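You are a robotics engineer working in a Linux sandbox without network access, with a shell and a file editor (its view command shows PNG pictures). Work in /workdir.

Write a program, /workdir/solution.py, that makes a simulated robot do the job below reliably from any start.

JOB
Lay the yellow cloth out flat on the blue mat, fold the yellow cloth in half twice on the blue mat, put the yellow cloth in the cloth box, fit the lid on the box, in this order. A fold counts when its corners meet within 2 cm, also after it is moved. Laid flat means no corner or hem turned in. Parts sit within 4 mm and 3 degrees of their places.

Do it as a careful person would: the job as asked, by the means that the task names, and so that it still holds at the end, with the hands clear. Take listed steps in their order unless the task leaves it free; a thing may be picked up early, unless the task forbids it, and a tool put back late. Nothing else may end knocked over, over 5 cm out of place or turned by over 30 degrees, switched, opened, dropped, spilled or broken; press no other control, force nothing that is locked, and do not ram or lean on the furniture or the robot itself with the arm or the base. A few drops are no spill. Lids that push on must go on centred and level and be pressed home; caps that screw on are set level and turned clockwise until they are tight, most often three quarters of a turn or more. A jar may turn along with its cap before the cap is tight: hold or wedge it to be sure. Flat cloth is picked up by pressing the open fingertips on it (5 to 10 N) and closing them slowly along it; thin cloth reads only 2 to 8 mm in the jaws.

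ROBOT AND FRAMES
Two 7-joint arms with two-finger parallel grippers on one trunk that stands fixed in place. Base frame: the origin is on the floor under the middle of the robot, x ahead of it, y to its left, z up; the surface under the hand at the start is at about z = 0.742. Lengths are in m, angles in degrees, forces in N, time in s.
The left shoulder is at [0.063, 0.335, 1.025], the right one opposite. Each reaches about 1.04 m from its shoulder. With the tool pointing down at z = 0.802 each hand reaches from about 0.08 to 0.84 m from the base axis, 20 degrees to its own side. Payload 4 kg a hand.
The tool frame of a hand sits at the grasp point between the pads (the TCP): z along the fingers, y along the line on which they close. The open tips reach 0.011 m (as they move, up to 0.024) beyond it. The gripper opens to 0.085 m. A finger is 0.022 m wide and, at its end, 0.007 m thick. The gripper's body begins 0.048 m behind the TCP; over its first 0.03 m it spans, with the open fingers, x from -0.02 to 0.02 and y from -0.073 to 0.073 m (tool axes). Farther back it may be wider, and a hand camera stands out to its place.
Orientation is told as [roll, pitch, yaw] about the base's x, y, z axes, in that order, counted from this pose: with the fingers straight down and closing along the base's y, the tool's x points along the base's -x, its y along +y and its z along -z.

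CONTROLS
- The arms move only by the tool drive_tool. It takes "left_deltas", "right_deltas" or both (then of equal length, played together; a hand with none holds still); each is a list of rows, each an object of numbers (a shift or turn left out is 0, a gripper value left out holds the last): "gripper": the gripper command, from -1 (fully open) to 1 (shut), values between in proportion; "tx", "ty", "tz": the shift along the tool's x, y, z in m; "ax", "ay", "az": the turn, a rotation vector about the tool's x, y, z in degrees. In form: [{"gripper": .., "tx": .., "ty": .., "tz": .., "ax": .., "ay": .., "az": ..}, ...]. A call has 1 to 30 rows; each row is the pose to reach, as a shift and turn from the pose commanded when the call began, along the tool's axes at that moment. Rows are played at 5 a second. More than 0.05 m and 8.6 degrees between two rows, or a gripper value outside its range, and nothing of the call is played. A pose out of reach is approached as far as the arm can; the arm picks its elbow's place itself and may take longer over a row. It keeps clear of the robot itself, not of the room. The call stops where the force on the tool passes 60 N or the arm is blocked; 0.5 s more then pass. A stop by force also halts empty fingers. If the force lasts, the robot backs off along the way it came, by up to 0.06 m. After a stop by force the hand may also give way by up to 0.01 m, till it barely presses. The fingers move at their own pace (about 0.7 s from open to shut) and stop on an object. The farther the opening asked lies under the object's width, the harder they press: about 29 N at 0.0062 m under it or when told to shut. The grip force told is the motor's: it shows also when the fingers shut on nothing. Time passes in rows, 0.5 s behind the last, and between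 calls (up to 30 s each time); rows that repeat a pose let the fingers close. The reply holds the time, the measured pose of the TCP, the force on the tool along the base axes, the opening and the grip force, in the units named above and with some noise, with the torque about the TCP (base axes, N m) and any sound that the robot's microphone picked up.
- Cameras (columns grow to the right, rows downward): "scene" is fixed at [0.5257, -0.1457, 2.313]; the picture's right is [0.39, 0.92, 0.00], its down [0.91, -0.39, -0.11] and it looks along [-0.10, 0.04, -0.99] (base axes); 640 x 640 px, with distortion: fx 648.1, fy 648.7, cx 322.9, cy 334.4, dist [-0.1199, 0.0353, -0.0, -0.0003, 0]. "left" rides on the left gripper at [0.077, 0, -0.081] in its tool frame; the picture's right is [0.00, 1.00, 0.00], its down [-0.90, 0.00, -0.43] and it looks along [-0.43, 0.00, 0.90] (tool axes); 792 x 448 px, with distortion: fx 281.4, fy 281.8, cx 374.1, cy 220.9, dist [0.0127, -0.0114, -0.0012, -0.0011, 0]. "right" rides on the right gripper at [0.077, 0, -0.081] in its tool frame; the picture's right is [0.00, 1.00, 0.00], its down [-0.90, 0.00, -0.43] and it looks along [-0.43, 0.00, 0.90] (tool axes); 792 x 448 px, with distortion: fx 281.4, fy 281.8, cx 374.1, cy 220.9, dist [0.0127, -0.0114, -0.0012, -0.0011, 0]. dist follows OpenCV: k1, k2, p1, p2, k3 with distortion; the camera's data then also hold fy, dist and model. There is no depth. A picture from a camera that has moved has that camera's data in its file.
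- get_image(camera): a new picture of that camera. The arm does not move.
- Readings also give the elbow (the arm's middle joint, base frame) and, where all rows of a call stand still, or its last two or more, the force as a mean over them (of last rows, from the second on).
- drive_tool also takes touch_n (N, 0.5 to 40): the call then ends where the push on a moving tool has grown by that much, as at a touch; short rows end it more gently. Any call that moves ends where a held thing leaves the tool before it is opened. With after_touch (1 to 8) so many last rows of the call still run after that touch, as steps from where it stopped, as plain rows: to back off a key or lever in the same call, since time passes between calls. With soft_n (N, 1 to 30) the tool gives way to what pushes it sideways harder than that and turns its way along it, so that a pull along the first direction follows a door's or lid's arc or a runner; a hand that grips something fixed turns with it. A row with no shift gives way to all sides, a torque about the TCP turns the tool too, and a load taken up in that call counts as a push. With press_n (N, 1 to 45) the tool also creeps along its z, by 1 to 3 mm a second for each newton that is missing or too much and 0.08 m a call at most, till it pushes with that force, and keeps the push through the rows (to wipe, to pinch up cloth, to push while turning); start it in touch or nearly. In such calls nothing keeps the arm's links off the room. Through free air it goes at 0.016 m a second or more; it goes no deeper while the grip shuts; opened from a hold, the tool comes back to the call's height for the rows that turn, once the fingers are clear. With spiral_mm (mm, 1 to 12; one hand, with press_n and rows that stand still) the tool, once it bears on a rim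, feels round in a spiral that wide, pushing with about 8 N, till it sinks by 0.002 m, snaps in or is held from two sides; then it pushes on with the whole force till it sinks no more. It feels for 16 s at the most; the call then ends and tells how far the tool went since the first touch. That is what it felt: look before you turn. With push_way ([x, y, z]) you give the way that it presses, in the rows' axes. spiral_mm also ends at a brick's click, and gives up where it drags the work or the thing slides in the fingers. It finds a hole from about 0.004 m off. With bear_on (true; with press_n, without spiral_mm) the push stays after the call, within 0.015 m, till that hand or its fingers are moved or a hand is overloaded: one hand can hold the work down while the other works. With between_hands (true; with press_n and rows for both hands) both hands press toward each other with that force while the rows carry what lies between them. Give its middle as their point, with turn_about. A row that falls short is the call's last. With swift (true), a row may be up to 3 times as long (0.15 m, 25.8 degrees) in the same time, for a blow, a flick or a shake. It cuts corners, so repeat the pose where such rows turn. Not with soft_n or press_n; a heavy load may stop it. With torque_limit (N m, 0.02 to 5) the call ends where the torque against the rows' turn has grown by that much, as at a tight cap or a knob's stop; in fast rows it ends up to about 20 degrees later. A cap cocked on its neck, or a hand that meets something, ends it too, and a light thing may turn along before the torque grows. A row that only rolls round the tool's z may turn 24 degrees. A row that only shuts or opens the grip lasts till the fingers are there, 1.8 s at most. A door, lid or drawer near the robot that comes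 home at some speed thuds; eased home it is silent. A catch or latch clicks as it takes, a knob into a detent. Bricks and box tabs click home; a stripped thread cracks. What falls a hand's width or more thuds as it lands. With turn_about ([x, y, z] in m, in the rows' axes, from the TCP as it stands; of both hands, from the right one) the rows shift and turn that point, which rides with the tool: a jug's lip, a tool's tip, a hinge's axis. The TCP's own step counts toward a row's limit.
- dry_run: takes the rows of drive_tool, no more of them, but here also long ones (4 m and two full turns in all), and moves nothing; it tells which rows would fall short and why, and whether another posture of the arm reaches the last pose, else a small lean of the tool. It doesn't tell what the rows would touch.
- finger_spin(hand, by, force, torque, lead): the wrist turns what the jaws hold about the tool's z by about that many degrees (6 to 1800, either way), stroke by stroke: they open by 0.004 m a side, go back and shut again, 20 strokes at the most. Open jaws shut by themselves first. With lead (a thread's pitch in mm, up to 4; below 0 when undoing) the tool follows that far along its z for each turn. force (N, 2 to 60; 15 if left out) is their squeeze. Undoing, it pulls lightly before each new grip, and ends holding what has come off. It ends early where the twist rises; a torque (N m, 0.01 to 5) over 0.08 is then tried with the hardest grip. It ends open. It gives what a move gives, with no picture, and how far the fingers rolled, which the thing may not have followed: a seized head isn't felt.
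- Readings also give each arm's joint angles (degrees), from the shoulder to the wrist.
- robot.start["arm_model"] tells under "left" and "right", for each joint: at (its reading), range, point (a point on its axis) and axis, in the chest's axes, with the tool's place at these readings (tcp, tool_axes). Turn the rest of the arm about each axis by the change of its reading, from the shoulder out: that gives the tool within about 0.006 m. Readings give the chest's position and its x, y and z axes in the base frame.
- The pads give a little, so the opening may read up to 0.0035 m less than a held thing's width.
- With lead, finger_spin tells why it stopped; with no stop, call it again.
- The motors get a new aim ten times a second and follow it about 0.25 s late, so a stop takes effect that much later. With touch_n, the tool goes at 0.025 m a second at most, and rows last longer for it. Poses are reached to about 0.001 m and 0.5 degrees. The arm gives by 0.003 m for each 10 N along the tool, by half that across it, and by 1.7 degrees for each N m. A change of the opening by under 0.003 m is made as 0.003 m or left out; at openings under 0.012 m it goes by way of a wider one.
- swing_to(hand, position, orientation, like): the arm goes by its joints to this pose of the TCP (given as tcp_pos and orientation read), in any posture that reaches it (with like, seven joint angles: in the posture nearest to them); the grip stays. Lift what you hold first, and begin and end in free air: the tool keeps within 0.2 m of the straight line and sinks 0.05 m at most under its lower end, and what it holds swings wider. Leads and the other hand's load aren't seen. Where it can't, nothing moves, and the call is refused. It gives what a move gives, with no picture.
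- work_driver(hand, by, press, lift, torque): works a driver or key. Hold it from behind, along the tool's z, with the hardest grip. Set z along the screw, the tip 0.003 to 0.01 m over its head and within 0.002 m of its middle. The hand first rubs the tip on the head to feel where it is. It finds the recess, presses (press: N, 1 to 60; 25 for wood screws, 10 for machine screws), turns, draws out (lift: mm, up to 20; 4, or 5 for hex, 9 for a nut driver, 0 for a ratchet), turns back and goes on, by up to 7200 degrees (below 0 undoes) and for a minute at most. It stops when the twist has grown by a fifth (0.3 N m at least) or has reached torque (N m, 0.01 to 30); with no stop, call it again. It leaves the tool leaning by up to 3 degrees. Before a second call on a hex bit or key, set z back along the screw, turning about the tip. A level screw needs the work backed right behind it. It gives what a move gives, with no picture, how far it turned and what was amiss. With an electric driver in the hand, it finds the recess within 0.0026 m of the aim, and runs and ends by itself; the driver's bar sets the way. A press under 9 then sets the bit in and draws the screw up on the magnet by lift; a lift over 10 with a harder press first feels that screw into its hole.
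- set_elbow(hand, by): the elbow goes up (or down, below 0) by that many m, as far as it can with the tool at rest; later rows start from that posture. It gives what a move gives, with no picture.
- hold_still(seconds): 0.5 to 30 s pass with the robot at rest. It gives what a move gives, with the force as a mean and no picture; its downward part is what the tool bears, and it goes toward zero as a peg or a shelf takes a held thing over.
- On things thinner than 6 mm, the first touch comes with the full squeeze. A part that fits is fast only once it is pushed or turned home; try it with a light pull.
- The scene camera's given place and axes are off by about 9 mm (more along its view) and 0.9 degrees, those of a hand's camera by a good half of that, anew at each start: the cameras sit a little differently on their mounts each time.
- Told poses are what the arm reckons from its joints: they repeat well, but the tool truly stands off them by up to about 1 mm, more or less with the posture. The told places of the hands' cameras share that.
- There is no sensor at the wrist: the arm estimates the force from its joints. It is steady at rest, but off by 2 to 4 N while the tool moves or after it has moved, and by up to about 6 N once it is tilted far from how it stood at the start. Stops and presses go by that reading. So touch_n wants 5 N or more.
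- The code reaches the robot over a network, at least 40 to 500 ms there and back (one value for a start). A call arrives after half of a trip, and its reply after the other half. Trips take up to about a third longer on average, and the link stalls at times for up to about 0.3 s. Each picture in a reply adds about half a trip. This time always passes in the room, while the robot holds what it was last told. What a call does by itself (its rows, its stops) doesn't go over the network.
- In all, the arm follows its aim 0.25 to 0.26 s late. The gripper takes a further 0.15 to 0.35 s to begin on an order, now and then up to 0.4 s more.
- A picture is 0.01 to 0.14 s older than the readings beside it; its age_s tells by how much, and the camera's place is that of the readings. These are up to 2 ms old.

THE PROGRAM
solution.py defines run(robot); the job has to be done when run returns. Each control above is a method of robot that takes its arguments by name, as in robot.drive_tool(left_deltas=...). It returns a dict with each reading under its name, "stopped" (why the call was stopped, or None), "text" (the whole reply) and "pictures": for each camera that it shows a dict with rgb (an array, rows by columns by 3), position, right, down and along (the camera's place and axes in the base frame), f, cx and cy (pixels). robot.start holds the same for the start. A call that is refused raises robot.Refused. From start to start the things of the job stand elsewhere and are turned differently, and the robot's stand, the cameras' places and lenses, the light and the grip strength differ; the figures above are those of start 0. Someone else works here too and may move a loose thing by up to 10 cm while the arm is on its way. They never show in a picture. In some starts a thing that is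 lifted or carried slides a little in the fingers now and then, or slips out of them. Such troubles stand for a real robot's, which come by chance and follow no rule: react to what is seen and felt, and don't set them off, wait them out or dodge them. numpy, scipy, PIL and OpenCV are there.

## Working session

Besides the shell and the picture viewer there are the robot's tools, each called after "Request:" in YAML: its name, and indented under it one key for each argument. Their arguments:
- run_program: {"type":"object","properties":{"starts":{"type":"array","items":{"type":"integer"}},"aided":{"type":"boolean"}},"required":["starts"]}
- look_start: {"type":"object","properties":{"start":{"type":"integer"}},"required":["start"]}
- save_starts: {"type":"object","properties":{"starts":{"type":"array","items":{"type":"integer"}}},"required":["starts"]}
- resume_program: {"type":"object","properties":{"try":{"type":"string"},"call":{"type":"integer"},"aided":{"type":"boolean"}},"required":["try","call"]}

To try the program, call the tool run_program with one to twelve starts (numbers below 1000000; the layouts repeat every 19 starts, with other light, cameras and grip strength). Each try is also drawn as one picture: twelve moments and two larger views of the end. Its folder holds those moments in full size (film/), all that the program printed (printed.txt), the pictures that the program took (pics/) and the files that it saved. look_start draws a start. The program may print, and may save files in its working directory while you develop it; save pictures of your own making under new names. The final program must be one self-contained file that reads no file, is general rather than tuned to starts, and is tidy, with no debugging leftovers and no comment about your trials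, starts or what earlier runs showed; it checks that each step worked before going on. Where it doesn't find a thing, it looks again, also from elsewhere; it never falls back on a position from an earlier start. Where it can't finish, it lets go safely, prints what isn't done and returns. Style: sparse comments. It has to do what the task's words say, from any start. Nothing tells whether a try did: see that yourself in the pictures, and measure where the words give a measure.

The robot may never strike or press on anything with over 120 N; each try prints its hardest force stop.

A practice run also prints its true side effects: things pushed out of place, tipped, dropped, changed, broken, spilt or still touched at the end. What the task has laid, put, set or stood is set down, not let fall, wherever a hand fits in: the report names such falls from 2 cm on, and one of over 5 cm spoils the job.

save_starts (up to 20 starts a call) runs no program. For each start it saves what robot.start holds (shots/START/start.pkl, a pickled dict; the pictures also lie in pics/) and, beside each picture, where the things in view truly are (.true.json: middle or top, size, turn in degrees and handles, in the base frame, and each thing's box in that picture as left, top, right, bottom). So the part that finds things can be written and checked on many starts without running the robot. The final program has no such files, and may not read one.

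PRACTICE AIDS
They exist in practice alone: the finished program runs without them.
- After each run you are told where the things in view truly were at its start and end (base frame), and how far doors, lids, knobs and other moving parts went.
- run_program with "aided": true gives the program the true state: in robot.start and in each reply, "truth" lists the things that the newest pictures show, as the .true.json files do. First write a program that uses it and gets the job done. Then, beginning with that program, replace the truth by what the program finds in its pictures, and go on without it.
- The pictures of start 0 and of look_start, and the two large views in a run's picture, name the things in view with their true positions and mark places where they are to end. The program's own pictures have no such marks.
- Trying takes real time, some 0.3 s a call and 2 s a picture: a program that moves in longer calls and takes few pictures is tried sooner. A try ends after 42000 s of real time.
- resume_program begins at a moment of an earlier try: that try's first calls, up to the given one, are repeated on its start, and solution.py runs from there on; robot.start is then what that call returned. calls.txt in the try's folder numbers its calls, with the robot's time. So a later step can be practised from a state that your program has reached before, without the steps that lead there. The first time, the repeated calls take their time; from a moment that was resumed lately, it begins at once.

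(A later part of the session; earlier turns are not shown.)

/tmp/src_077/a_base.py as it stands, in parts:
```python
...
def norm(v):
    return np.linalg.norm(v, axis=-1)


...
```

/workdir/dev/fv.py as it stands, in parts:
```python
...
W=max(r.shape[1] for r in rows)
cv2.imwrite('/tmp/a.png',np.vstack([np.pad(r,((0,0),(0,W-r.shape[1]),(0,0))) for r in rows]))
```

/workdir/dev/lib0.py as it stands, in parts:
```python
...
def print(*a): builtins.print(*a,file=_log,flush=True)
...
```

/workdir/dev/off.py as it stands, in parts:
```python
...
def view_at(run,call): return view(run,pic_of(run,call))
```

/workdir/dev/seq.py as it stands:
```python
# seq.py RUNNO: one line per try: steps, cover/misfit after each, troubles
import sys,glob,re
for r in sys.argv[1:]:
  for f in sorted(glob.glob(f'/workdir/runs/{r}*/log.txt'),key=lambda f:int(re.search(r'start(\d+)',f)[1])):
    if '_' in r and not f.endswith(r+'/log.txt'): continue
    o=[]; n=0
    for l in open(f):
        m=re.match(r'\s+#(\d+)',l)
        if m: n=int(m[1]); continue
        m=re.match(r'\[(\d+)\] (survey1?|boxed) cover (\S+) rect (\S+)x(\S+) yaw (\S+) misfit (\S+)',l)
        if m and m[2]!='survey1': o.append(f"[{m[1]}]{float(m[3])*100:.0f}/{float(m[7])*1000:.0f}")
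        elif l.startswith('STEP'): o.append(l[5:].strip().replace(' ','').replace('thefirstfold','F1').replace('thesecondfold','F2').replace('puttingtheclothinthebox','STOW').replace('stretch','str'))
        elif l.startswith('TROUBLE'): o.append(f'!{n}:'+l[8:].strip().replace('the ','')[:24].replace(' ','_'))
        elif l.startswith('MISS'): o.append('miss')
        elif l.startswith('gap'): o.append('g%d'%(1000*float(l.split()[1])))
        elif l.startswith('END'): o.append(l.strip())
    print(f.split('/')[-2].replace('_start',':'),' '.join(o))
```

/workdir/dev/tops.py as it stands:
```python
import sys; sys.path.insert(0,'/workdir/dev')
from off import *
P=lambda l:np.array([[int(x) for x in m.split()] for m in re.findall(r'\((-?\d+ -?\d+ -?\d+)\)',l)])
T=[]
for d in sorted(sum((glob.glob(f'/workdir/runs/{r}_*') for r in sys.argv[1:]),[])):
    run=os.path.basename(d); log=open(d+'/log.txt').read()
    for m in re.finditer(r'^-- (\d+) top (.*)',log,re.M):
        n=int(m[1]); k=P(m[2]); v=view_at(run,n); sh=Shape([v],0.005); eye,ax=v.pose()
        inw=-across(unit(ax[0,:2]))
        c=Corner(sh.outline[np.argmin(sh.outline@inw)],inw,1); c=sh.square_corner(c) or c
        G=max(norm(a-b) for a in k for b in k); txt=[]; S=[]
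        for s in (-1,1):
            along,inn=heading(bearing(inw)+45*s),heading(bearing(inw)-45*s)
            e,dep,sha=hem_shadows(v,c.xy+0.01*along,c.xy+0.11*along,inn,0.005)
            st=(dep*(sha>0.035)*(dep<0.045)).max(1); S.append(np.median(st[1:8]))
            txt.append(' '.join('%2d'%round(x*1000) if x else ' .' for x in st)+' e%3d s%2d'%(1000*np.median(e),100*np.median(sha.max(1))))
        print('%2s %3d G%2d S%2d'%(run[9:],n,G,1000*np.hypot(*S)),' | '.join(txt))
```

Request:
run_program:
  starts: [19,20,21,22,23,25,27,28,32,33,35,36]
  aided: true

```text
start 19: the program ran to its end; ended at 784 s after 400 calls; force stops 0; side effects: viewport cloth is still touched; picture: runs/083_start19/film.png
truly, at the start (base frame, m): yellow cloth middle [0.453, -0.203, 0.761], its own corners [[0.423, -0.176, 0.743], [0.344, -0.227, 0.75], [0.434, -0.273, 0.743], [0.575, -0.105, 0.743]], 25% lying open; blue mat top [0.453, -0.121, 0.742], turned 178.0 degrees; cloth box top [0.396, -0.464, 0.746], turned -92.0 degrees; box lid middle [0.485, 0.258, 0.761], turned -78.0 degrees; cloth box middle [0.396, -0.464, 0.764], turned -92.0 degrees
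truly, at the end (base frame, m): yellow cloth middle [0.362, -0.042, 0.753], its own corners [[0.355, -0.044, 0.749], [0.313, 0.14, 0.752], [0.398, -0.029, 0.743], [0.464, -0.234, 0.744]], 46% lying open; blue mat top [0.453, -0.121, 0.742], turned 178.0 degrees; cloth box top [0.396, -0.464, 0.746], turned -92.0 degrees; box lid middle [0.386, 0.31, 0.761], turned -92.0 degrees; cloth box middle [0.396, -0.464, 0.764], turned -92.0 degrees; short steel stub middle [0.357, 0.528, 0.758], turned -92.0 degrees; flanged steel tube middle [0.437, 0.53, 0.77], turned -92.0 degrees; small copper blank middle [0.54, 0.509, 0.77], turned -2.0 degrees; green gauge plug middle [0.908, -0.221, 0.749], turned -2.0 degrees
^^^^^^^^^^^^^^
RuntimeError: call limit

start 20: the program ran to its end; ended at 878 s after 400 calls; force stops 0; side effects: none; picture: runs/083_start20/film.png
truly, at the start (base frame, m): yellow cloth middle [0.502, -0.035, 0.761], its own corners [[0.467, -0.006, 0.743], [0.407, -0.074, 0.745], [0.493, -0.112, 0.743], [0.623, 0.081, 0.743]], 27% lying open; blue mat top [0.556, -0.048, 0.742], turned -174.0 degrees; cloth box top [0.543, -0.396, 0.746], turned -84.0 degrees; box lid middle [0.572, 0.291, 0.761], turned 13.0 degrees; cloth box middle [0.543, -0.396, 0.764], turned -84.0 degrees
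truly, at the end (base frame, m): yellow cloth middle [0.392, -0.027, 0.727], its own corners [[0.329, -0.166, 0.639], [0.294, 0.129, 0.641], [0.535, 0.152, 0.743], [0.529, -0.185, 0.743]], 64% lying open; blue mat top [0.556, -0.048, 0.742], turned -174.0 degrees; cloth box top [0.543, -0.396, 0.746], turned -84.0 degrees; box lid middle [0.435, 0.375, 0.761], turned 6.0 degrees; cloth box middle [0.543, -0.396, 0.764], turned -84.0 degrees
^^^^^^^^^^^^^^
RuntimeError: call limit

start 21: the program ran to its end; ended at 889 s after 400 calls; force stops 0; side effects: viewport cloth is still touched; picture: runs/083_start21/film.png
truly, at the start (base frame, m): yellow cloth middle [0.472, -0.063, 0.759], its own corners [[0.447, -0.051, 0.743], [0.395, -0.132, 0.749], [0.512, -0.124, 0.743], [0.536, 0.07, 0.743]], 26% lying open; blue mat top [0.538, -0.014, 0.742], turned 179.0 degrees; cloth box top [0.487, -0.358, 0.746], turned -91.0 degrees; box lid middle [0.523, 0.3, 0.761], turned -30.0 degrees; cloth box middle [0.487, -0.358, 0.764], turned -91.0 degrees
truly, at the end (base frame, m): yellow cloth middle [0.436, 0.021, 0.748], its own corners [[0.532, -0.087, 0.747], [0.342, -0.08, 0.76], [0.361, 0.187, 0.744], [0.561, 0.148, 0.767]], 64% lying open; blue mat top [0.538, -0.014, 0.742], turned 179.0 degrees; cloth box top [0.487, -0.358, 0.746], turned -91.0 degrees; box lid middle [0.465, 0.417, 0.761], turned -1.0 degrees; cloth box middle [0.487, -0.358, 0.764], turned -91.0 degrees
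^^^^^^^^^^^^^^
RuntimeError: call limit

start 22: the program ran to its end; ended at 924 s after 400 calls; force stops 0; side effects: none; picture: runs/083_start22/film.png
truly, at the start (base frame, m): yellow cloth middle [0.557, -0.044, 0.762], its own corners [[0.52, -0.025, 0.743], [0.468, -0.076, 0.762], [0.552, -0.116, 0.748], [0.678, 0.067, 0.744]], 22% lying open; blue mat top [0.593, -0.047, 0.742], turned 173.0 degrees; cloth box top [0.505, -0.384, 0.746], turned -97.0 degrees; box lid middle [0.71, 0.29, 0.761], turned 74.0 degrees; cloth box middle [0.505, -0.384, 0.764], turned -97.0 degrees
truly, at the end (base frame, m): yellow cloth middle [0.524, -0.024, 0.746], its own corners [[0.429, 0.137, 0.746], [0.694, 0.134, 0.746], [0.682, -0.212, 0.747], [0.452, -0.151, 0.743]], 77% lying open; blue mat top [0.593, -0.047, 0.742], turned 173.0 degrees; cloth box top [0.505, -0.384, 0.746], turned -97.0 degrees; box lid middle [0.566, 0.387, 0.761], turned 83.0 degrees; cloth box middle [0.505, -0.384, 0.764], turned -97.0 degrees
^^^^^^^^^^^^^^
RuntimeError: call limit

start 23: the program ran to its end; ended at 949 s after 400 calls; force stops 0; side effects: viewport cloth is still touched; picture: runs/083_start23/film.png
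truly, at the start (base frame, m): yellow cloth middle [0.494, -0.106, 0.762], its own corners [[0.462, -0.06, 0.744], [0.386, -0.131, 0.75], [0.467, -0.173, 0.743], [0.639, -0.023, 0.743]], 27% lying open; blue mat top [0.572, -0.089, 0.742], turned 177.0 degrees; cloth box top [0.509, -0.431, 0.746], turned -93.0 degrees; box lid middle [0.579, 0.255, 0.761], turned 173.0 degrees; cloth box middle [0.509, -0.431, 0.764], turned -93.0 degrees
truly, at the end (base frame, m): yellow cloth middle [0.491, -0.004, 0.751], its own corners [[0.399, -0.151, 0.753], [0.462, 0.032, 0.758], [0.579, 0.101, 0.743], [0.649, -0.161, 0.746]], 59% lying open; blue mat top [0.572, -0.089, 0.742], turned 177.0 degrees; cloth box top [0.509, -0.431, 0.746], turned -93.0 degrees; box lid middle [0.513, 0.344, 0.761], turned 177.0 degrees; cloth box middle [0.509, -0.431, 0.764], turned -93.0 degrees
^^^^^^^^^^^^^^
RuntimeError: call limit

start 25: the program ran to its end; ended at 802 s after 400 calls; force stops 0; side effects: viewport cloth is still touched; picture: runs/083_start25/film.png
truly, at the start (base frame, m): yellow cloth middle [0.549, 0.107, 0.761], its own corners [[0.512, 0.133, 0.742], [0.448, 0.062, 0.752], [0.546, 0.023, 0.743], [0.656, 0.195, 0.743]], 29% lying open; blue mat top [0.567, 0.136, 0.742], turned -173.0 degrees; cloth box top [0.56, -0.212, 0.746], turned -83.0 degrees; box lid middle [0.563, 0.466, 0.761], turned 149.0 degrees; cloth box middle [0.56, -0.212, 0.764], turned -83.0 degrees
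truly, at the end (base frame, m): yellow cloth middle [0.513, 0.144, 1.041], its own corners [[0.381, 0.031, 0.991], [0.478, 0.061, 0.969], [0.645, 0.307, 1.079], [0.552, 0.207, 0.86]], 17% lying open; blue mat top [0.567, 0.136, 0.742], turned -173.0 degrees; cloth box top [0.56, -0.212, 0.746], turned -83.0 degrees; box lid middle [0.442, 0.557, 0.761], turned -174.0 degrees
^^^^^^^^^^^^^^
RuntimeError: call limit

start 27: the program ran to its end; ended at 867 s after 400 calls; force stops 0; side effects: viewport cloth is still touched; picture: runs/083_start27/film.png
truly, at the start (base frame, m): yellow cloth middle [0.378, -0.008, 0.762], its own corners [[0.351, 0.022, 0.742], [0.291, -0.063, 0.745], [0.365, -0.087, 0.743], [0.484, 0.103, 0.743]], 26% lying open; blue mat top [0.446, 0.025, 0.742], turned -177.0 degrees; cloth box top [0.419, -0.322, 0.746], turned -87.0 degrees; box lid middle [0.429, 0.371, 0.761], turned -14.0 degrees; cloth box middle [0.419, -0.322, 0.764], turned -87.0 degrees
truly, at the end (base frame, m): yellow cloth middle [0.429, 0.072, 0.762], its own corners [[0.415, -0.088, 0.748], [0.404, -0.091, 0.743], [0.291, 0.171, 0.744], [0.301, 0.169, 0.748]], 41% lying open; blue mat top [0.446, 0.025, 0.742], turned -177.0 degrees; cloth box top [0.419, -0.322, 0.746], turned -87.0 degrees; box lid middle [0.343, 0.451, 0.761], turned 3.0 degrees; cloth box middle [0.419, -0.322, 0.764], turned -87.0 degrees; green gauge plug middle [0.907, -0.036, 0.749], turned 3.0 degrees
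^^^^^^^^^^^^^^
RuntimeError: call limit

start 28: the program ran to its end; ended at 810 s after 400 calls; force stops 0; side effects: none; picture: runs/083_start28/film.png
truly, at the start (base frame, m): yellow cloth middle [0.618, 0.098, 0.761], its own corners [[0.58, 0.123, 0.743], [0.517, 0.054, 0.752], [0.611, 0.02, 0.743], [0.758, 0.184, 0.743]], 25% lying open; blue mat top [0.644, 0.049, 0.742], turned -175.0 degrees; cloth box top [0.627, -0.298, 0.746], turned -85.0 degrees; box lid middle [0.669, 0.429, 0.761], turned -168.0 degrees; cloth box middle [0.627, -0.298, 0.764], turned -85.0 degrees
truly, at the end (base frame, m): yellow cloth middle [0.547, 0.095, 0.749], its own corners [[0.721, -0.022, 0.743], [0.461, 0.026, 0.746], [0.557, 0.18, 0.756], [0.704, 0.195, 0.743]], 54% lying open; blue mat top [0.644, 0.049, 0.742], turned -175.0 degrees; cloth box top [0.627, -0.298, 0.746], turned -85.0 degrees; box lid middle [0.527, 0.472, 0.761], turned -175.0 degrees; cloth box middle [0.627, -0.298, 0.764], turned -85.0 degrees
^^^^^^^^^^^^^^
RuntimeError: call limit

start 32: the program ran to its end; ended at 886 s after 400 calls; force stops 0; side effects: viewport cloth is still touched; picture: runs/083_start32/film.png
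truly, at the start (base frame, m): yellow cloth middle [0.54, -0.103, 0.763], its own corners [[0.51, -0.076, 0.743], [0.449, -0.159, 0.749], [0.548, -0.187, 0.743], [0.647, 0.018, 0.744]], 23% lying open; blue mat top [0.552, -0.031, 0.742], turned 176.0 degrees; cloth box top [0.48, -0.371, 0.746], turned -94.0 degrees; box lid middle [0.605, 0.268, 0.761], turned -114.0 degrees; cloth box middle [0.48, -0.371, 0.764], turned -94.0 degrees
truly, at the end (base frame, m): yellow cloth middle [0.534, -0.024, 0.746], its own corners [[0.423, 0.031, 0.743], [0.432, 0.033, 0.745], [0.437, 0.03, 0.743], [0.452, 0.04, 0.747]], 26% lying open; blue mat top [0.552, -0.031, 0.742], turned 176.0 degrees; cloth box top [0.48, -0.371, 0.746], turned -94.0 degrees; box lid middle [0.503, 0.405, 0.761], turned -94.0 degrees; cloth box middle [0.48, -0.371, 0.764], turned -94.0 degrees
^^^^^^^^^^^^^^
RuntimeError: call limit

start 33: the program ran to its end; ended at 833 s after 400 calls; force stops 0; side effects: viewport cloth is still touched; picture: runs/083_start33/film.png
truly, at the start (base frame, m): yellow cloth middle [0.558, -0.072, 0.765], its own corners [[0.532, -0.048, 0.742], [0.47, -0.13, 0.751], [0.571, -0.126, 0.759], [0.689, 0.025, 0.745]], 22% lying open; blue mat top [0.543, -0.043, 0.742], turned -179.0 degrees; cloth box top [0.504, -0.388, 0.746], turned -89.0 degrees; box lid middle [0.577, 0.323, 0.761], turned -31.0 degrees; cloth box middle [0.504, -0.388, 0.764], turned -89.0 degrees
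truly, at the end (base frame, m): yellow cloth middle [0.403, 0.014, 0.75], its own corners [[0.524, 0.181, 0.744], [0.375, 0.137, 0.743], [0.447, -0.146, 0.743], [0.493, -0.133, 0.754]], 48% lying open; blue mat top [0.543, -0.043, 0.742], turned -179.0 degrees; cloth box top [0.504, -0.388, 0.746], turned -89.0 degrees; box lid middle [0.455, 0.385, 0.761], turned -4.0 degrees; cloth box middle [0.504, -0.388, 0.764], turned -89.0 degrees
^^^^^^^^^^^^^^
RuntimeError: call limit

start 35: the program ran to its end; ended at 957 s after 400 calls; force stops 0; side effects: none; picture: runs/083_start35/film.png
truly, at the start (base frame, m): yellow cloth middle [0.583, 0.064, 0.76], its own corners [[0.541, 0.092, 0.743], [0.497, -0.011, 0.768], [0.575, -0.011, 0.743], [0.711, 0.192, 0.743]], 31% lying open; blue mat top [0.609, 0.085, 0.742], turned -177.0 degrees; cloth box top [0.582, -0.261, 0.746], turned -87.0 degrees; box lid middle [0.606, 0.395, 0.761], turned 53.0 degrees; cloth box middle [0.582, -0.261, 0.764], turned -87.0 degrees
truly, at the end (base frame, m): yellow cloth middle [0.572, 0.138, 0.744], its own corners [[0.401, 0.238, 0.743], [0.603, -0.055, 0.743], [0.606, -0.053, 0.744], [0.409, 0.237, 0.748]], 51% lying open; blue mat top [0.609, 0.085, 0.742], turned -177.0 degrees; cloth box top [0.582, -0.261, 0.746], turned -87.0 degrees; box lid middle [0.505, 0.511, 0.761], turned 94.0 degrees; cloth box middle [0.582, -0.261, 0.764], turned -87.0 degrees
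^^^^^^^^^^^^^^
RuntimeError: call limit

start 36: the program ran to its end; ended at 910 s after 400 calls; force stops 0; side effects: none; picture: runs/083_start36/film.png
truly, at the start (base frame, m): yellow cloth middle [0.505, -0.055, 0.764], its own corners [[0.456, -0.028, 0.743], [0.415, -0.111, 0.744], [0.534, -0.126, 0.743], [0.62, 0.073, 0.772]], 22% lying open; blue mat top [0.529, -0.013, 0.742], turned -176.0 degrees; cloth box top [0.505, -0.36, 0.746], turned -86.0 degrees; box lid middle [0.519, 0.345, 0.761], turned -169.0 degrees; cloth box middle [0.505, -0.36, 0.764], turned -86.0 degrees
truly, at the end (base frame, m): yellow cloth middle [0.483, 0.034, 0.745], its own corners [[0.472, -0.159, 0.743], [0.464, -0.162, 0.75], [0.339, 0.168, 0.75], [0.352, 0.178, 0.747]], 50% lying open; blue mat top [0.529, -0.013, 0.742], turned -176.0 degrees; cloth box top [0.505, -0.36, 0.746], turned -86.0 degrees; box lid middle [0.424, 0.414, 0.761], turned -176.0 degrees; cloth box middle [0.505, -0.36, 0.764], turned -86.0 degrees; green gauge plug middle [0.991, -0.07, 0.749], turned 4.0 degrees
^^^^^^^^^^^^^^
RuntimeError: call limit
```

```bash
cd /workdir; python3 dev/seq.py 083; python3 dev/f2s.py 083 | cut -c1-200
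```

```text
083:19 [38]24/58 open miss g269 [82]52/94 edge26 g239 [102]61/72 edge28 g259 [125]61/10 edge28 g246 [146]67/38 draw [155]99/9 F1 [172]51/7 F2 [221]25/6 open g374 [259]49/140 edge27 g244 [283]50/85 edge29 g275 [306]65/23 draw [315]97/20 str [324]96/17 str [333]97/13 F1 [350]50/7 F2 [378]26/9 open
083:20 !25:lid_is_no_longer_where_i [47]26/70 open g326 [81]68/91 edge31 g304 [104]71/9 draw [113]99/5 F1 [131]51/6 F2 [187]25/7 open g177 [222]68/48 edge24 g276 [243]68/11 draw [252]98/11 F1 [269]48/16 F2 [312]26/9 open g321 [350]61/78 edge29 g248 [373]60/66 edge31 g274 [396]60/25 edge33
083:21 !25:lid_is_no_longer_where_i [47]25/43 open miss g189 [88]39/66 edge24 g166 [107]56/40 hem25 g179 [126]61/38 edge25 g171 [145]55/39 open g322 [183]34/108 open g395 [221]33/107 open g380 [256]46/69 open g329 [293]29/59 open g314 [328]32/76 open g192 [363]62/33 edge28 g281 [386]67/44 open miss
083:22 !40:lid_is_no_longer_where_i [47]22/75 open miss g334 [89]66/73 edge35 g304 [110]70/8 draw [119]100/6 F1 [136]51/14 F2 [170]26/10 open g249 [208]36/99 hem26 g234 [228]56/63 edge28 g265 [251]52/43 edge24 g192 [271]55/47 open g298 [308]67/16 draw [317]101/7 F1 [334]51/15 F2 [368]26/19 open g208 [400]77/59 edge34
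083:23 [38]25/85 open g223 [71]74/43 edge30 g305 [92]71/9 draw [101]100/7 F1 [118]51/4 F2 [180]26/7 open g318 [217]32/78 open g268 [251]65/28 edge34 g295 [272]69/23 draw [281]100/10 F1 [298]51/11 F2 [346]26/11 open g230 [384]69/47 hem27 g179
083:25 [38]27/51 open g347 [72]53/155 edge35 g311 [94]70/10 draw [103]101/6 F1 [120]51/7 F2 miss miss miss !157:cloth_could_not_be_pinch [163]47/7 edge33 g315 [187]64/8 edge35 g308 [208]72/5 draw [217]101/6 F1 [234]49/18 edge36 g317 [256]74/11 draw [265]101/7 F1 [283]50/15 F2 [354]26/20 open g340 [388]60/94 edge36
083:27 [38]25/51 open miss g309 [82]37/90 open g295 [119]67/59 hem26 g180 [138]58/43 edge29 g261 [161]54/32 hem24 !172:right_hand_has_lost_clot [181]28/78 open g274 [218]35/122 open g340 [254]60/63 edge33 g296 [275]65/18 draw [284]95/11 edge33 g291 [305]67/9 draw [314]81/8 edge35 g299 [337]70/14 draw [346]100/11 brush [356]99/13 F1 [373]52/8 F2
083:28 [38]23/88 open g284 [73]26/82 open g346 [107]56/152 edge31 g270 [129]68/11 draw [138]100/9 F1 [155]50/9 F2 !211:lower_layer_does_not_sho [219]50/12 F2 !275:lower_layer_does_not_sho [283]50/14 F2 [324]25/7 open g359 [362]50/107 edge26 g240 [384]47/25 hem22 g157
083:32 [38]22/67 open g277 [72]55/114 edge34 g304 [94]70/62 edge31 g282 [117]64/15 draw [126]92/14 edge35 g302 [149]73/25 draw [158]100/24 brush [168]100/24 brush [178]100/24 hem32 g266 [199]72/6 draw [208]101/20 brush [218]101/7 brush [228]101/6 F1 [245]51/12 F2 miss miss miss !281:cloth_could_not_be_pinch [287]46/10 edge32 g308 [308]49/54 edge34 g307 [329]72/9 draw [338]101/6 F1 [355]50/7 F2 [389]26/8 open
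083:33 [38]20/80 open g330 [75]42/95 edge31 g259 [98]58/68 edge31 g278 [121]61/13 hem28 g246 [144]70/20 draw [153]96/53 edge35 g307 [174]72/8 draw [183]101/6 F1 [200]51/5 F2 [241]26/14 open g395 [275]57/128 edge30 g262 [297]65/8 draw [306]100/7 F1 [323]51/13 F2 [357]25/5 open g280 [395]48/38 hem27
083:35 [38]30/82 open g369 [72]59/159 edge34 g306 [94]70/9 draw [103]99/7 F1 [120]50/7 F2 [168]25/7 open g276 [206]49/35 edge34 g310 [227]72/9 draw [236]100/6 F1 [253]50/10 F2 [302]27/26 open g344 [336]58/91 edge30 g261 [358]69/9 draw [367]100/6 F1 [384]50/7 F2
083:36 [38]23/85 open g269 [77]42/54 hem23 g328 [98]70/96 edge31 g303 [119]71/11 draw [128]100/6 F1 [145]51/9 F2 [186]25/8 open g273 [224]44/35 hem30 g270 [245]68/7 draw [254]100/9 F1 [271]51/9 F2 [312]26/15 open g371 [347]51/145 edge30 g299 [371]68/13 draw [380]100/6 F1 [397]51/9 F2
19:212 [0, 2, 6, 6, 7] H a(-18 -15) b(-1 -4) pin a(-4 -16) b(8 -6) lean 40 l:2.1/22 r:1.5/21
     up a(-9 -10) b(16 4) z [34 20] hang a(-10 -11) b(15 4) [39 26] | dow (8 -10) (21 -17) (11 -4) G27 | top (8 -11) (22 -17) (12 -4) G27
19:369 [0, 7] H a(-1 1) b(-2 -5) pin a(10 2) b(6 -6) lean 0 l:2.1/22 r:1.5/22
     up a(6 7) b(8 8) z [22 20] hang a(7 7) b(8 8) [27 25] | dow (11 -13) (7 -12) (6 -2) G17 | top (12 -13) (7 -12) (4 -3) G17
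20:178 [0, 2, 6, 6, 7, 7] H a(-4 -3) b(-13 -2) pin a(11 -1) b(5 -1) lean 0 l:1.8/33 r:1.8/33
     up a(15 2) b(9 0) z [20 23] hang a(16 2) b(11 1) [24 27] | dow (7 -4) (1 0) (10 1) G10 | top (6 -4) (2 1) (10 2) G10
20:303 [0, 4, 6, 7] H a(-1 -11) b(-10 -20) pin a(12 -9) b(5 -18) lean 40 l:2.1/5 r:1.8/32 l:1.8/33
     up a(2 1) b(11 14) z [22 20] hang a(3 1) b(15 10) [27 25] | dow (12 -7) (14 2) (16 -9) G18 | top (11 -9) (15 -1) (16 -10) G19
22:162 [0, 6, 7] H a(-1 -2) b(-13 -3) pin a(10 -2) b(3 0) lean 40 l:1.6/38 r:1.6/38
     up a(6 -1) b(5 1) z [24 22] hang a(6 -1) b(4 0) [29 28] | dow (3 -3) (-3 2) (2 4) G8 | top (5 -3) (-2 2) (1 3) G9
22:360 [0, 0, 8] H a(-12 8) b(-13 6) pin a(10 6) b(7 4) lean 0 l:1.6/34 r:1.6/38
     up a(11 12) b(7 0) z [22 22] hang a(10 11) b(6 -1) [28 28] | dow (3 -14) (-5 -9) (5 1) G15
23:172 [0, 4, 6, 7, 7, 7, 8] H a(-10 -1) b(-5 1) pin a(11 -3) b(6 -1) lean 40 l:1.9/25 r:1.7/25
     up a(3 1) b(2 2) z [23 21] hang a(4 1) b(1 2) [27 27] | dow (10 -4) (7 -1) (2 0) G10 | top (10 -3) (7 -1) (2 -1) G10
23:338 [0, 0, 6, 8, 9] H a(-7 -3) b(-11 -10) pin a(13 -2) b(8 -10) lean 0 l:1.9/24 r:1.7/25
     up a(34 -5) b(9 22) z [20 21] hang a(35 -6) b(7 21) [26 27] | dow (37 5) (13 -1) (4 -18) G40 | top (39 6) (14 -1) (5 -19) G42
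25:346 [0, 4, 6, 6, 6, 7, 7, 8] H a(-2 -4) b(-2 -9) pin a(11 -1) b(9 -12) lean 0 l:2.2/5 r:1.4/27 l:2.2/26
     up a(13 4) b(19 6) z [19 20] hang a(14 4) b(19 6) [23 25] | dow (18 -7) (12 -1) (19 -5) G19
28:316 [7, 7, 7, 7] H a(7 15) b(10 1) pin a(9 14) b(10 2) lean 0 l:1.6/38 r:1.6/37
     up a(6 12) b(15 2) z [25 25] hang a(9 12) b(14 2) [29 30] | dow (17 -26) (7 -12) (10 0) G31 | top (17 -25) (5 -12) (10 0) G30
32:381 [0, 8, 9] H a(-1 2) b(-1 -4) pin a(10 -3) b(6 -5) lean 40 l:2.0/8 r:1.5/41
     up a(11 1) b(16 5) z [23 20] hang a(9 0) b(16 4) [28 26] | dow (15 -7) (11 -1) (11 -2) G16 | top (15 -5) (10 0) (11 -1) G15
33:233 [0, 1, 8, 8] H a(-7 1) b(-11 -2) pin a(10 0) b(8 -2) lean 40 l:1.9/22 r:0.7/22
     up a(8 1) b(10 2) z [18 23] hang a(7 1) b(10 3) [22 27] | dow (24 0) (18 2) (11 -1) G24
33:349 [0, 0, 8] H a(-26 -16) b(-11 -3) pin a(-7 -18) b(5 -6) lean 0 l:2.9/22 r:1.7/22
     up a(-13 -10) b(5 4) z [36 20] hang a(-12 -10) b(4 3) [41 26] | dow (1 -9) (18 -18) (5 -1) G25 | top (4 -6) (19 -16) (5 -1) G24
35:160 [0, 3, 5, 7, 8] H a(-1 -3) b(-13 -2) pin a(9 -1) b(7 3) lean 40 l:2.0/22 r:1.6/23
     up a(14 3) b(0 0) z [20 23] hang a(13 2) b(1 1) [26 28] | dow (5 -4) (1 1) (3 2) G7 | top (4 -5) (1 1) (3 2) G8
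35:294 [0, 2, 5, 6, 7] H a(-1 -5) b(1 -9) pin a(10 -3) b(9 -9) lean 0 l:2.0/23 r:1.6/23
     up a(10 0) b(8 17) z [19 21] hang a(10 -1) b(8 17) [25 26] | dow (25 -5) (25 -1) (7 -15) G25
36:178 [0, 3, 6, 7] H a(-8 7) b(-7 2) pin a(7 8) b(8 4) lean 0 l:1.5/28 r:1.5/29
     up a(1 15) b(2 2) z [21 19] hang a(1 15) b(2 2) [26 24] | dow (-1 -13) (-6 -12) (2 2) G16 | top (-1 -14) (-6 -13) (2 1) G16
36:304 [0, 5, 6, 8] H a(-6 -2) b(-4 -8) pin a(9 -4) b(8 -7) lean 40 l:1.5/29 r:1.5/28
     up a(-1 4) b(16 5) z [21 23] hang a(0 4) b(16 5) [26 28] | dow (21 -6) (26 1) (16 0) G26
```

```bash
cd /workdir; grep -h -B1 STAGGER runs/083_*/log.txt | grep -v "^--$" | cut -c1-140 | head -40; python3 dev/tops.py 083; python3 - <<'EOF'
import sys; sys.path.insert(0,'/workdir/dev')
from off import *
T=[]
for d in sorted(glob.glob('/workdir/runs/083_*')):
    run=os.path.basename(d)
    for m in re.finditer(r'^-- (\d+) top (.*)',open(d+'/log.txt').read(),re.M):
        im=cv2.resize(view_at(run,int(m[1])).rgb[...,::-1].astype(np.uint8)[:380,100:650],None,fx=0.7,fy=0.7); cv2.putText(im,run[9:]+':'+m[1],(4,14),0,0.5,(255,255,255),1); T.append(im)
while len(T)%5: T.append(T[0]*0)
cv2.imwrite('/tmp/a.png',np.vstack([np.hstack(T[i:i+5]) for i in range(0,len(T),5)]))
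EOF
```

```text
-- 224 top (-92 83 1) (-78 77 3) (-100 94 1) (-88 90 3) top 18 gaps [16, 27]
STAGGER [44.0, 30.0]
-- 381 top (-98 76 1) (-106 86 2) (-110 89 1) (-103 77 2) top 22 gaps [13, 17]
STAGGER [45.0, 36.0]
-- 190 top (-108 97 2) (-104 92 1) (-100 98 4) (-110 96 2) top 15 gaps [8, 10]
STAGGER [45.0, 45.0]
-- 315 top (-113 92 1) (-109 100 2) (-124 101 1) (-108 91 5) top 30 gaps [14, 19]
STAGGER [44.0, 45.0]
-- 173 top (-89 106 6) (-85 100 0) (-92 105 1) (-90 103 2) top 21 gaps [9, 9]
STAGGER [27.0, 36.0]
-- 183 top (-102 95 4) (-94 93 1) (-97 95 1) (-104 96 2) top 15 gaps [8, 10]
STAGGER [32.0, 33.0]
-- 349 top (-71 107 1) (-105 82 2) (-110 101 1) (-96 100 2) top 20 gaps [38, 41]
STAGGER [28.0, 30.0]
-- 327 top (-85 94 1) (-73 81 3) (-90 106 8) (-80 106 12) top 19 gaps [27, 31]
STAGGER [34.0, 36.0]
-- 392 top (-103 100 1) (-93 100 3) (-88 95 1) (-92 99 5) top 19 gaps [11, 15]
STAGGER [26.0, 31.0]
-- 360 top (-106 93 3) (-101 92 6) (-102 87 3) (-87 77 3) top 14 gaps [20, 25]
STAGGER [44.0, 45.0]
-- 171 top (-89 107 2) (-86 101 1) (-87 108 6) (-90 106 3) top 18 gaps [6, 8]
STAGGER [44.0, 44.0]
-- 189 top (-97 102 3) (-100 87 1) (-105 88 2) (-99 101 2) top 20 gaps [15, 16]
STAGGER [35.0, 42.0]
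19 224 G27 S36 25 24 25 22 43  9 18 41 41 42 e  0 s18 |  . 41 41 28 36  3  3  . 45 45 e-16 s14
19 381 G17 S35 20 24 25 21 41  3  7 45 45 45 e  1 s17 |  2 41 26 27 37  .  . 12 45 44 e-15 s13
20 190 G10 S43 35 22 25 21  9 45 30 44 45 44 e  0 s18 |  . 39 36 27 37  .  . 40 45 45 e-15 s15
20 315 G19 S38 17 23 26 21  . 45 33 45 45 45 e  0 s24 | 10 38 28 29 38  7  7 45 45 39 e-16 s38
22 173 G 9 S42 38 42 29 36 45  .  4 45 39 37 e-18 s17 | 30 38 26 23  .  . 13 40 45 44 e-11 s21
23 183 G10 S24 19  . 23  .  . 45  4  4 39 37 e  0 s12 |  .  7 32 25 32 40  . 14 15 43 e-11 s14
23 349 G42 S25  7  6 24  6 20 45  6  6 41 37 e  0 s31 | 17 29 25 27 32 11 10 10 19 40 e -9 s19
28 327 G30 S35 11 27 28 25  8  9  9 44 45 36 e-15 s31 | 27 26 28 24  .  5 39 44 45 33 e-14 s22
32 392 G15 S36 38 41 28 24  8  8 40 44 43 45 e-14 s39 | 27 37 27 25  .  . 22 45 45 45 e-15 s15
33 360 G24 S43 23 22 24 20  6 45  6 45 45 45 e  0 s23 |  . 39 39 27 37 45  . 38 43 39 e-15 s18
35 171 G 8 S29  3 10 22 23 31  .  3 34 44 45 e  0 s11 | 45  . 20 21 18  . 45 39 44 44 e  0 s13
36 189 G16 S34 45 39 28 25  5 20  5  5 36 42 e -9 s17 | 39  . 25 32  . 28 34 38 44 42 e  0 s13
```

View /tmp/a.png

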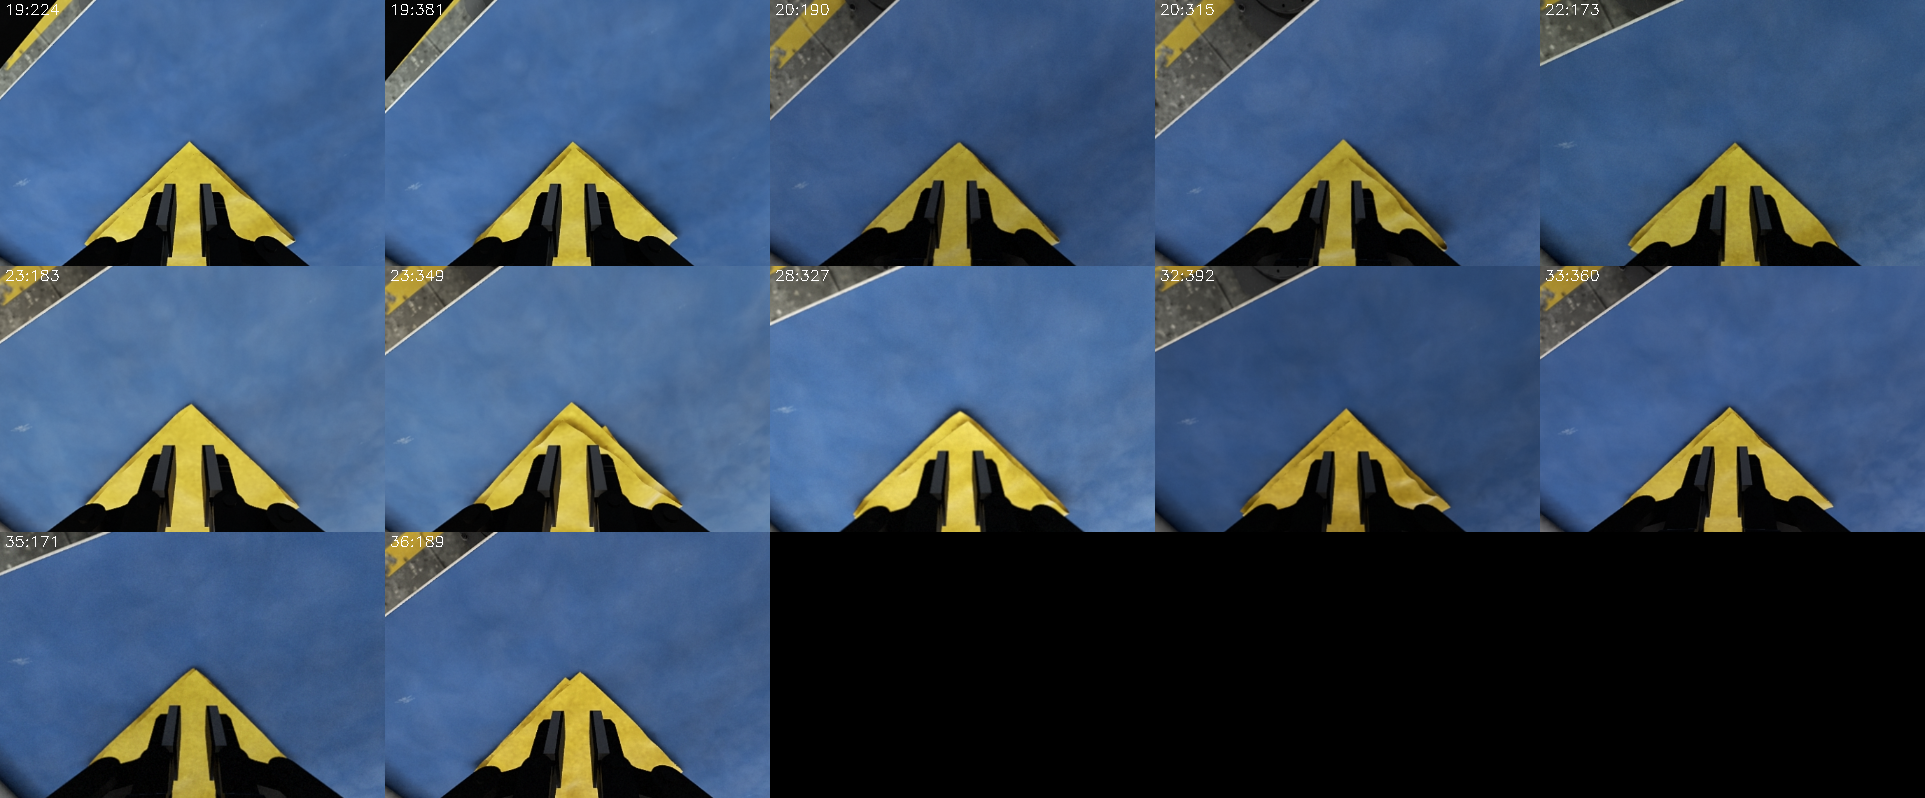

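```bash
cd /workdir && cat > dev/f1s.py <<'EOF'
# f1s.py RUN: corners through the first fold, upper minus lower at the right (a) and left (b) end
import sys,glob,numpy as np,re
P=lambda l:np.array([[int(x) for x in m.split()] for m in re.findall(r'\((-?\d+ -?\d+ -?\d+)\)',l)])
for d in sorted(glob.glob(f'/workdir/runs/{sys.argv[1]}_*')):
    txt=open(d+'/log.txt').read(); parts=txt.split('STEP the first fold')
    for prev,part in zip(parts,parts[1:]):
        part=part.split('STEP')[0]; S={}
        for m in re.finditer(r'^-- (\d+) (\w+) (.*)',part,re.M): S[m[2]]=(m[1],P(m[3]))
        if 'down' not in S: continue
        sv=re.findall(r'survey cover \S+ rect (\S+) yaw (\S+) misfit (\S+)',prev)[-1]
        k0=np.array(eval(re.findall(r'TRUE cloth (\[\[.*?\]\])',prev)[-1])); o=np.argsort(k0[:,1])
        (Ua,La),(Ub,Lb)=sorted(o[:2],key=lambda i:k0[i,0]),sorted(o[2:],key=lambda i:k0[i,0])
        rel=lambda k:'a(%d %d %d) b(%d %d %d)'%(*(k[Ua]-k[La]),*(k[Ub]-k[Lb]))+' W%d/%d'%(np.linalg.norm(k[Ua]-k[Ub])-355,np.linalg.norm(k[La]-k[Lb])-355)
        kp=S['pinch'][1]
        print(d.split('start')[1]+':'+S['pinch'][0],sv[1],'dg%+d'%(1000*(np.linalg.norm(k0[Ua]-k0[Lb])-np.linalg.norm(k0[Ub]-k0[La]))),' '.join(re.findall(r'[lr]:(\S+?)/',' '.join(re.findall(r'GRIP \d (.*)',part)))),*['| '+n[:2]+' '+rel(S[n][1]) for n in ('hang','down')],'z',S['hang'][1][[La,Lb],2])
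EOF
python3 dev/f1s.py 083
```

```text
19:165 0 dg+1 2.1 2.1 | ha a(-49 4 -3) b(-3 -6 2) W-13/-2 | do a(-18 -16 0) b(-1 -4 1) W0/-12 z [31 28]
19:343 0 dg-18 2.1 2.1 | ha a(-3 10 4) b(-4 -12 7) W-26/-4 | do a(-1 1 0) b(-4 -5 0) W-2/3 z [24 25]
20:124 0 dg+0 2.1 2.4 2.1 | ha a(-21 -3 1) b(-7 0 -5) W2/0 | do a(-6 -3 0) b(-13 -1 0) W4/2 z [27 31]
20:262 1 dg+11 2.1 2.1 | ha a(-28 -19 4) b(-25 -17 -4) W-4/-6 | do a(-1 -12 0) b(-10 -20 0) W-3/4 z [26 32]
22:129 0 dg+1 1.6 2.0 | ha a(-2 -5 -1) b(-1 1 -2) W-1/-8 | do a(-1 -2 1) b(-11 -2 1) W0/0 z [28 28]
22:327 1 dg-7 2.0 2.0 | ha a(-15 5 -2) b(-16 11 -6) W0/-6 | do a(-13 8 1) b(-13 5 -1) W0/3 z [29 36]
23:111 0 dg+1 1.9 1.9 | ha a(-2 -3 -3) b(-13 3 -3) W0/-6 | do a(-9 -1 0) b(-6 -1 1) W2/2 z [30 27]
23:291 -1 dg+7 1.9 1.9 | ha a(0 -1 1) b(-4 -13 3) W-15/-3 | do a(-8 -3 0) b(-10 -8 0) W-2/2 z [28 31]
25:113 1 dg+0 2.2 2.2 | ha a(-12 -5 3) b(-16 4 -2) W2/-6 | do a(-2 -3 0) b(-12 1 3) W3/0 z [26 29]
25:227 0 dg+0 2.2 2.2 | ha a(-28 -9 -4) b(-14 -15 4) W-2/3 | do a(-8 -3 0) b(2 -6 1) W0/3 z [33 29]
25:276 0 dg+2 2.2 2.5 2.2 | ha a(-5 -5 1) b(-1 -16 4) W-6/4 | do a(-1 -4 1) b(-2 -9 0) W0/4 z [27 34]
27:366 0 dg+12 2.0 2.0 | ha a(-10 -5 -3) b(-9 -2 3) W-1/-4 | do a(-10 1 2) b(-3 -3 3) W-2/1 z [30 29]
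28:148 0 dg+3 2.0 2.0 | ha a(-37 -15 -9) b(-26 -1 3) W-7/-20 | do a(-23 -13 5) b(-13 -1 11) W0/-12 z [35 30]
32:238 0 dg-4 2.0 2.0 | ha a(-40 5 6) b(-7 2 -3) W-7/-4 | do a(-1 5 19) b(-15 -1 0) W-3/2 z [26 27]
32:348 1 dg+0 2.0 2.0 | ha a(0 -3 1) b(-11 -4 1) W-2/-1 | do a(-1 1 1) b(-1 -4 0) W-1/3 z [28 25]
33:193 1 dg+0 1.9 1.9 | ha a(-1 1 -4) b(-15 0 -4) W0/1 | do a(-8 1 0) b(-10 -3 0) W0/4 z [29 28]
33:316 0 dg-2 1.9 1.9 | ha a(-14 -9 -6) b(-16 -4 -3) W-1/-6 | do a(-27 -16 0) b(-10 -2 3) W1/-12 z [38 28]
35:113 0 dg+1 2.0 2.0 | ha a(-13 -1 2) b(-16 0 -3) W0/-1 | do a(-1 -3 1) b(-14 -2 1) W2/1 z [26 30]
35:246 1 dg+4 2.0 2.0 | ha a(-9 -6 1) b(-9 -11 6) W-3/1 | do a(0 -6 0) b(2 -8 1) W0/2 z [28 30]
35:377 -1 dg+0 2.0 2.0 | ha a(-9 -3 -1) b(-28 -6 0) W-8/-5 | do a(-9 0 0) b(-8 -4 3) W0/3 z [26 27]
36:138 0 dg-6 1.9 1.9 | ha a(0 6 -3) b(-2 3 0) W-3/0 | do a(-8 7 2) b(-6 3 0) W0/4 z [28 26]
36:264 0 dg+2 1.9 1.9 | ha a(-26 -7 -1) b(-6 -14 7) W-10/-3 | do a(-6 -3 2) b(-4 -8 0) W-2/2 z [33 28]
36:390 0 dg+3 1.9 1.9 | ha a(-22 -6 -2) b(-13 0 -2) W-2/-8 | do a(-8 1 7) b(-15 -5 3) W-2/3 z [29 29]
```

```bash
cd /workdir && for s in 28 25 32 19 33; do echo "== $s"; grep -h "^STRIP\|^STROKES\|^SHUT\|^MISS\|STEP the sec" runs/083_start$s/log.txt | awk '/STEP the sec/{p=1} p' | sed 's/STROKES//; s/STRIP //' | grep -v "^SHUT . *$" | tr -d "{}',"| awk '/^ l:/{printf "%s", $0; next} {printf "\n%s", $0}' | head -$([ $s = 28 ] && echo 14 || echo 9); echo; done
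```

```text
== 28

STEP the second fold
[7 2 4] [0.0 0.0 0.0] .............................. l: 10.0 r: 10.0
[13 10 11] [0.0 0.0 0.0] .............................. l: 8.0 r: 8.0
[4 0 1] [6.5 5.0 7.0] 667888766665555556666667877788 l: 0.0 r: 3.2
[4 0 1] [8.0 6.0 6.8] 889bba887777666666677777777777 l: 3.2 r: 0.0
[4 0 1] [8.0 6.0 7.0] 889aa9877776666666667667887877 l: 3.2 r: 0.0
[4 0 1] [8.0 6.5 7.5] 889ab9877777677766677778888788 l: 3.2 r: 0.0
[4 0 1] [7.8 6.5 7.5] 889ab9877777777677777778887888 l: 3.2 r: 0.0
[4 0 1] [7.8 6.5 7.5] 889ab9877877767776776.78888888 l: 3.2 r: 0.0
STEP the second fold
[4 1 3] [6.5 5.0 7.8] 777898666666...555676778988888 l: 0.0 r: 3.2
[3 0 2] [6.5 5.5 8.0] 667888777766666665666778988888 l: 0.0 r: 3.2
[2 0 2] [6.8 5.5 8.0] 767898767765555666666778998888 l: 0.0 r: 3.2

== 25

STEP the second fold
[4 1 3] [0.0 0.0 0.0] .............................. l: 10.0 r: 10.0
[7 8 15] [4.0 3.3 0.8] 6554444544444.33443..32222.... l: 7.2 r: 4.0
[-1 0 7] [7.5 7.0 7.0] 887776888877777788988888777767
SHUT l:2.2/27 r:0.0/20
MISS [right]
SHUT r:0.0/22
MISS [right]

== 32

STEP the second fold
[4 1 2] [0.0 0.0 0.0] .............................. l: 10.0 r: 10.0
[10 10 12] [3.3 2.8 1.5] 3.23.444565543.3233332222..22. l: 6.5 r: 4.7
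[0 0 3] [6.5 7.5 7.0] 67666777999997.788888777778877
SHUT l:2.7/11 r:0.0/33
MISS [right]
SHUT r:0.0/33
MISS [right]

== 19

STEP the second fold
[7 2 6] [0.0 0.0 0.0] .............................. l: 10.0 r: 10.0
[11 5 4] [0.0 2.3 4.5] ......2..22322.233455444456766 l: 3.5 r: 8.0
[6 0 -1] [5.8 6.8 7.3] 666676666.68766677898777779888 l: 0.0 r: 3.2
[6 1 0] [6.5 6.8 7.0] 86677777767876677779777.779888 l: 0.0 r: 3.2
[6 0 -1] [9.0 7.5 7.3] a99999998889878888888777778888
SHUT l:3.2/22 r:1.5/22
SHUT l:7.2/6

== 33

STEP the second fold
[5 2 2] [0.0 0.0 0.0] .............................. l: 10.0 r: 10.0
[9 8 10] [2.8 1.5 0.0] 5.334322332222...4.2.......... l: 8.0 r: 5.2
[1 1 4] [9.0 8.0 5.5] a999a9999888888999866655666665 l: 3.5 r: 0.0
[-1 -1 2] [8.8 8.8 8.0] 99999a989989999aaaa88877899888
SHUT l:3.1/22 r:0.7/22
SHUT l:4.8/2
SHUT r:4.8/3
```

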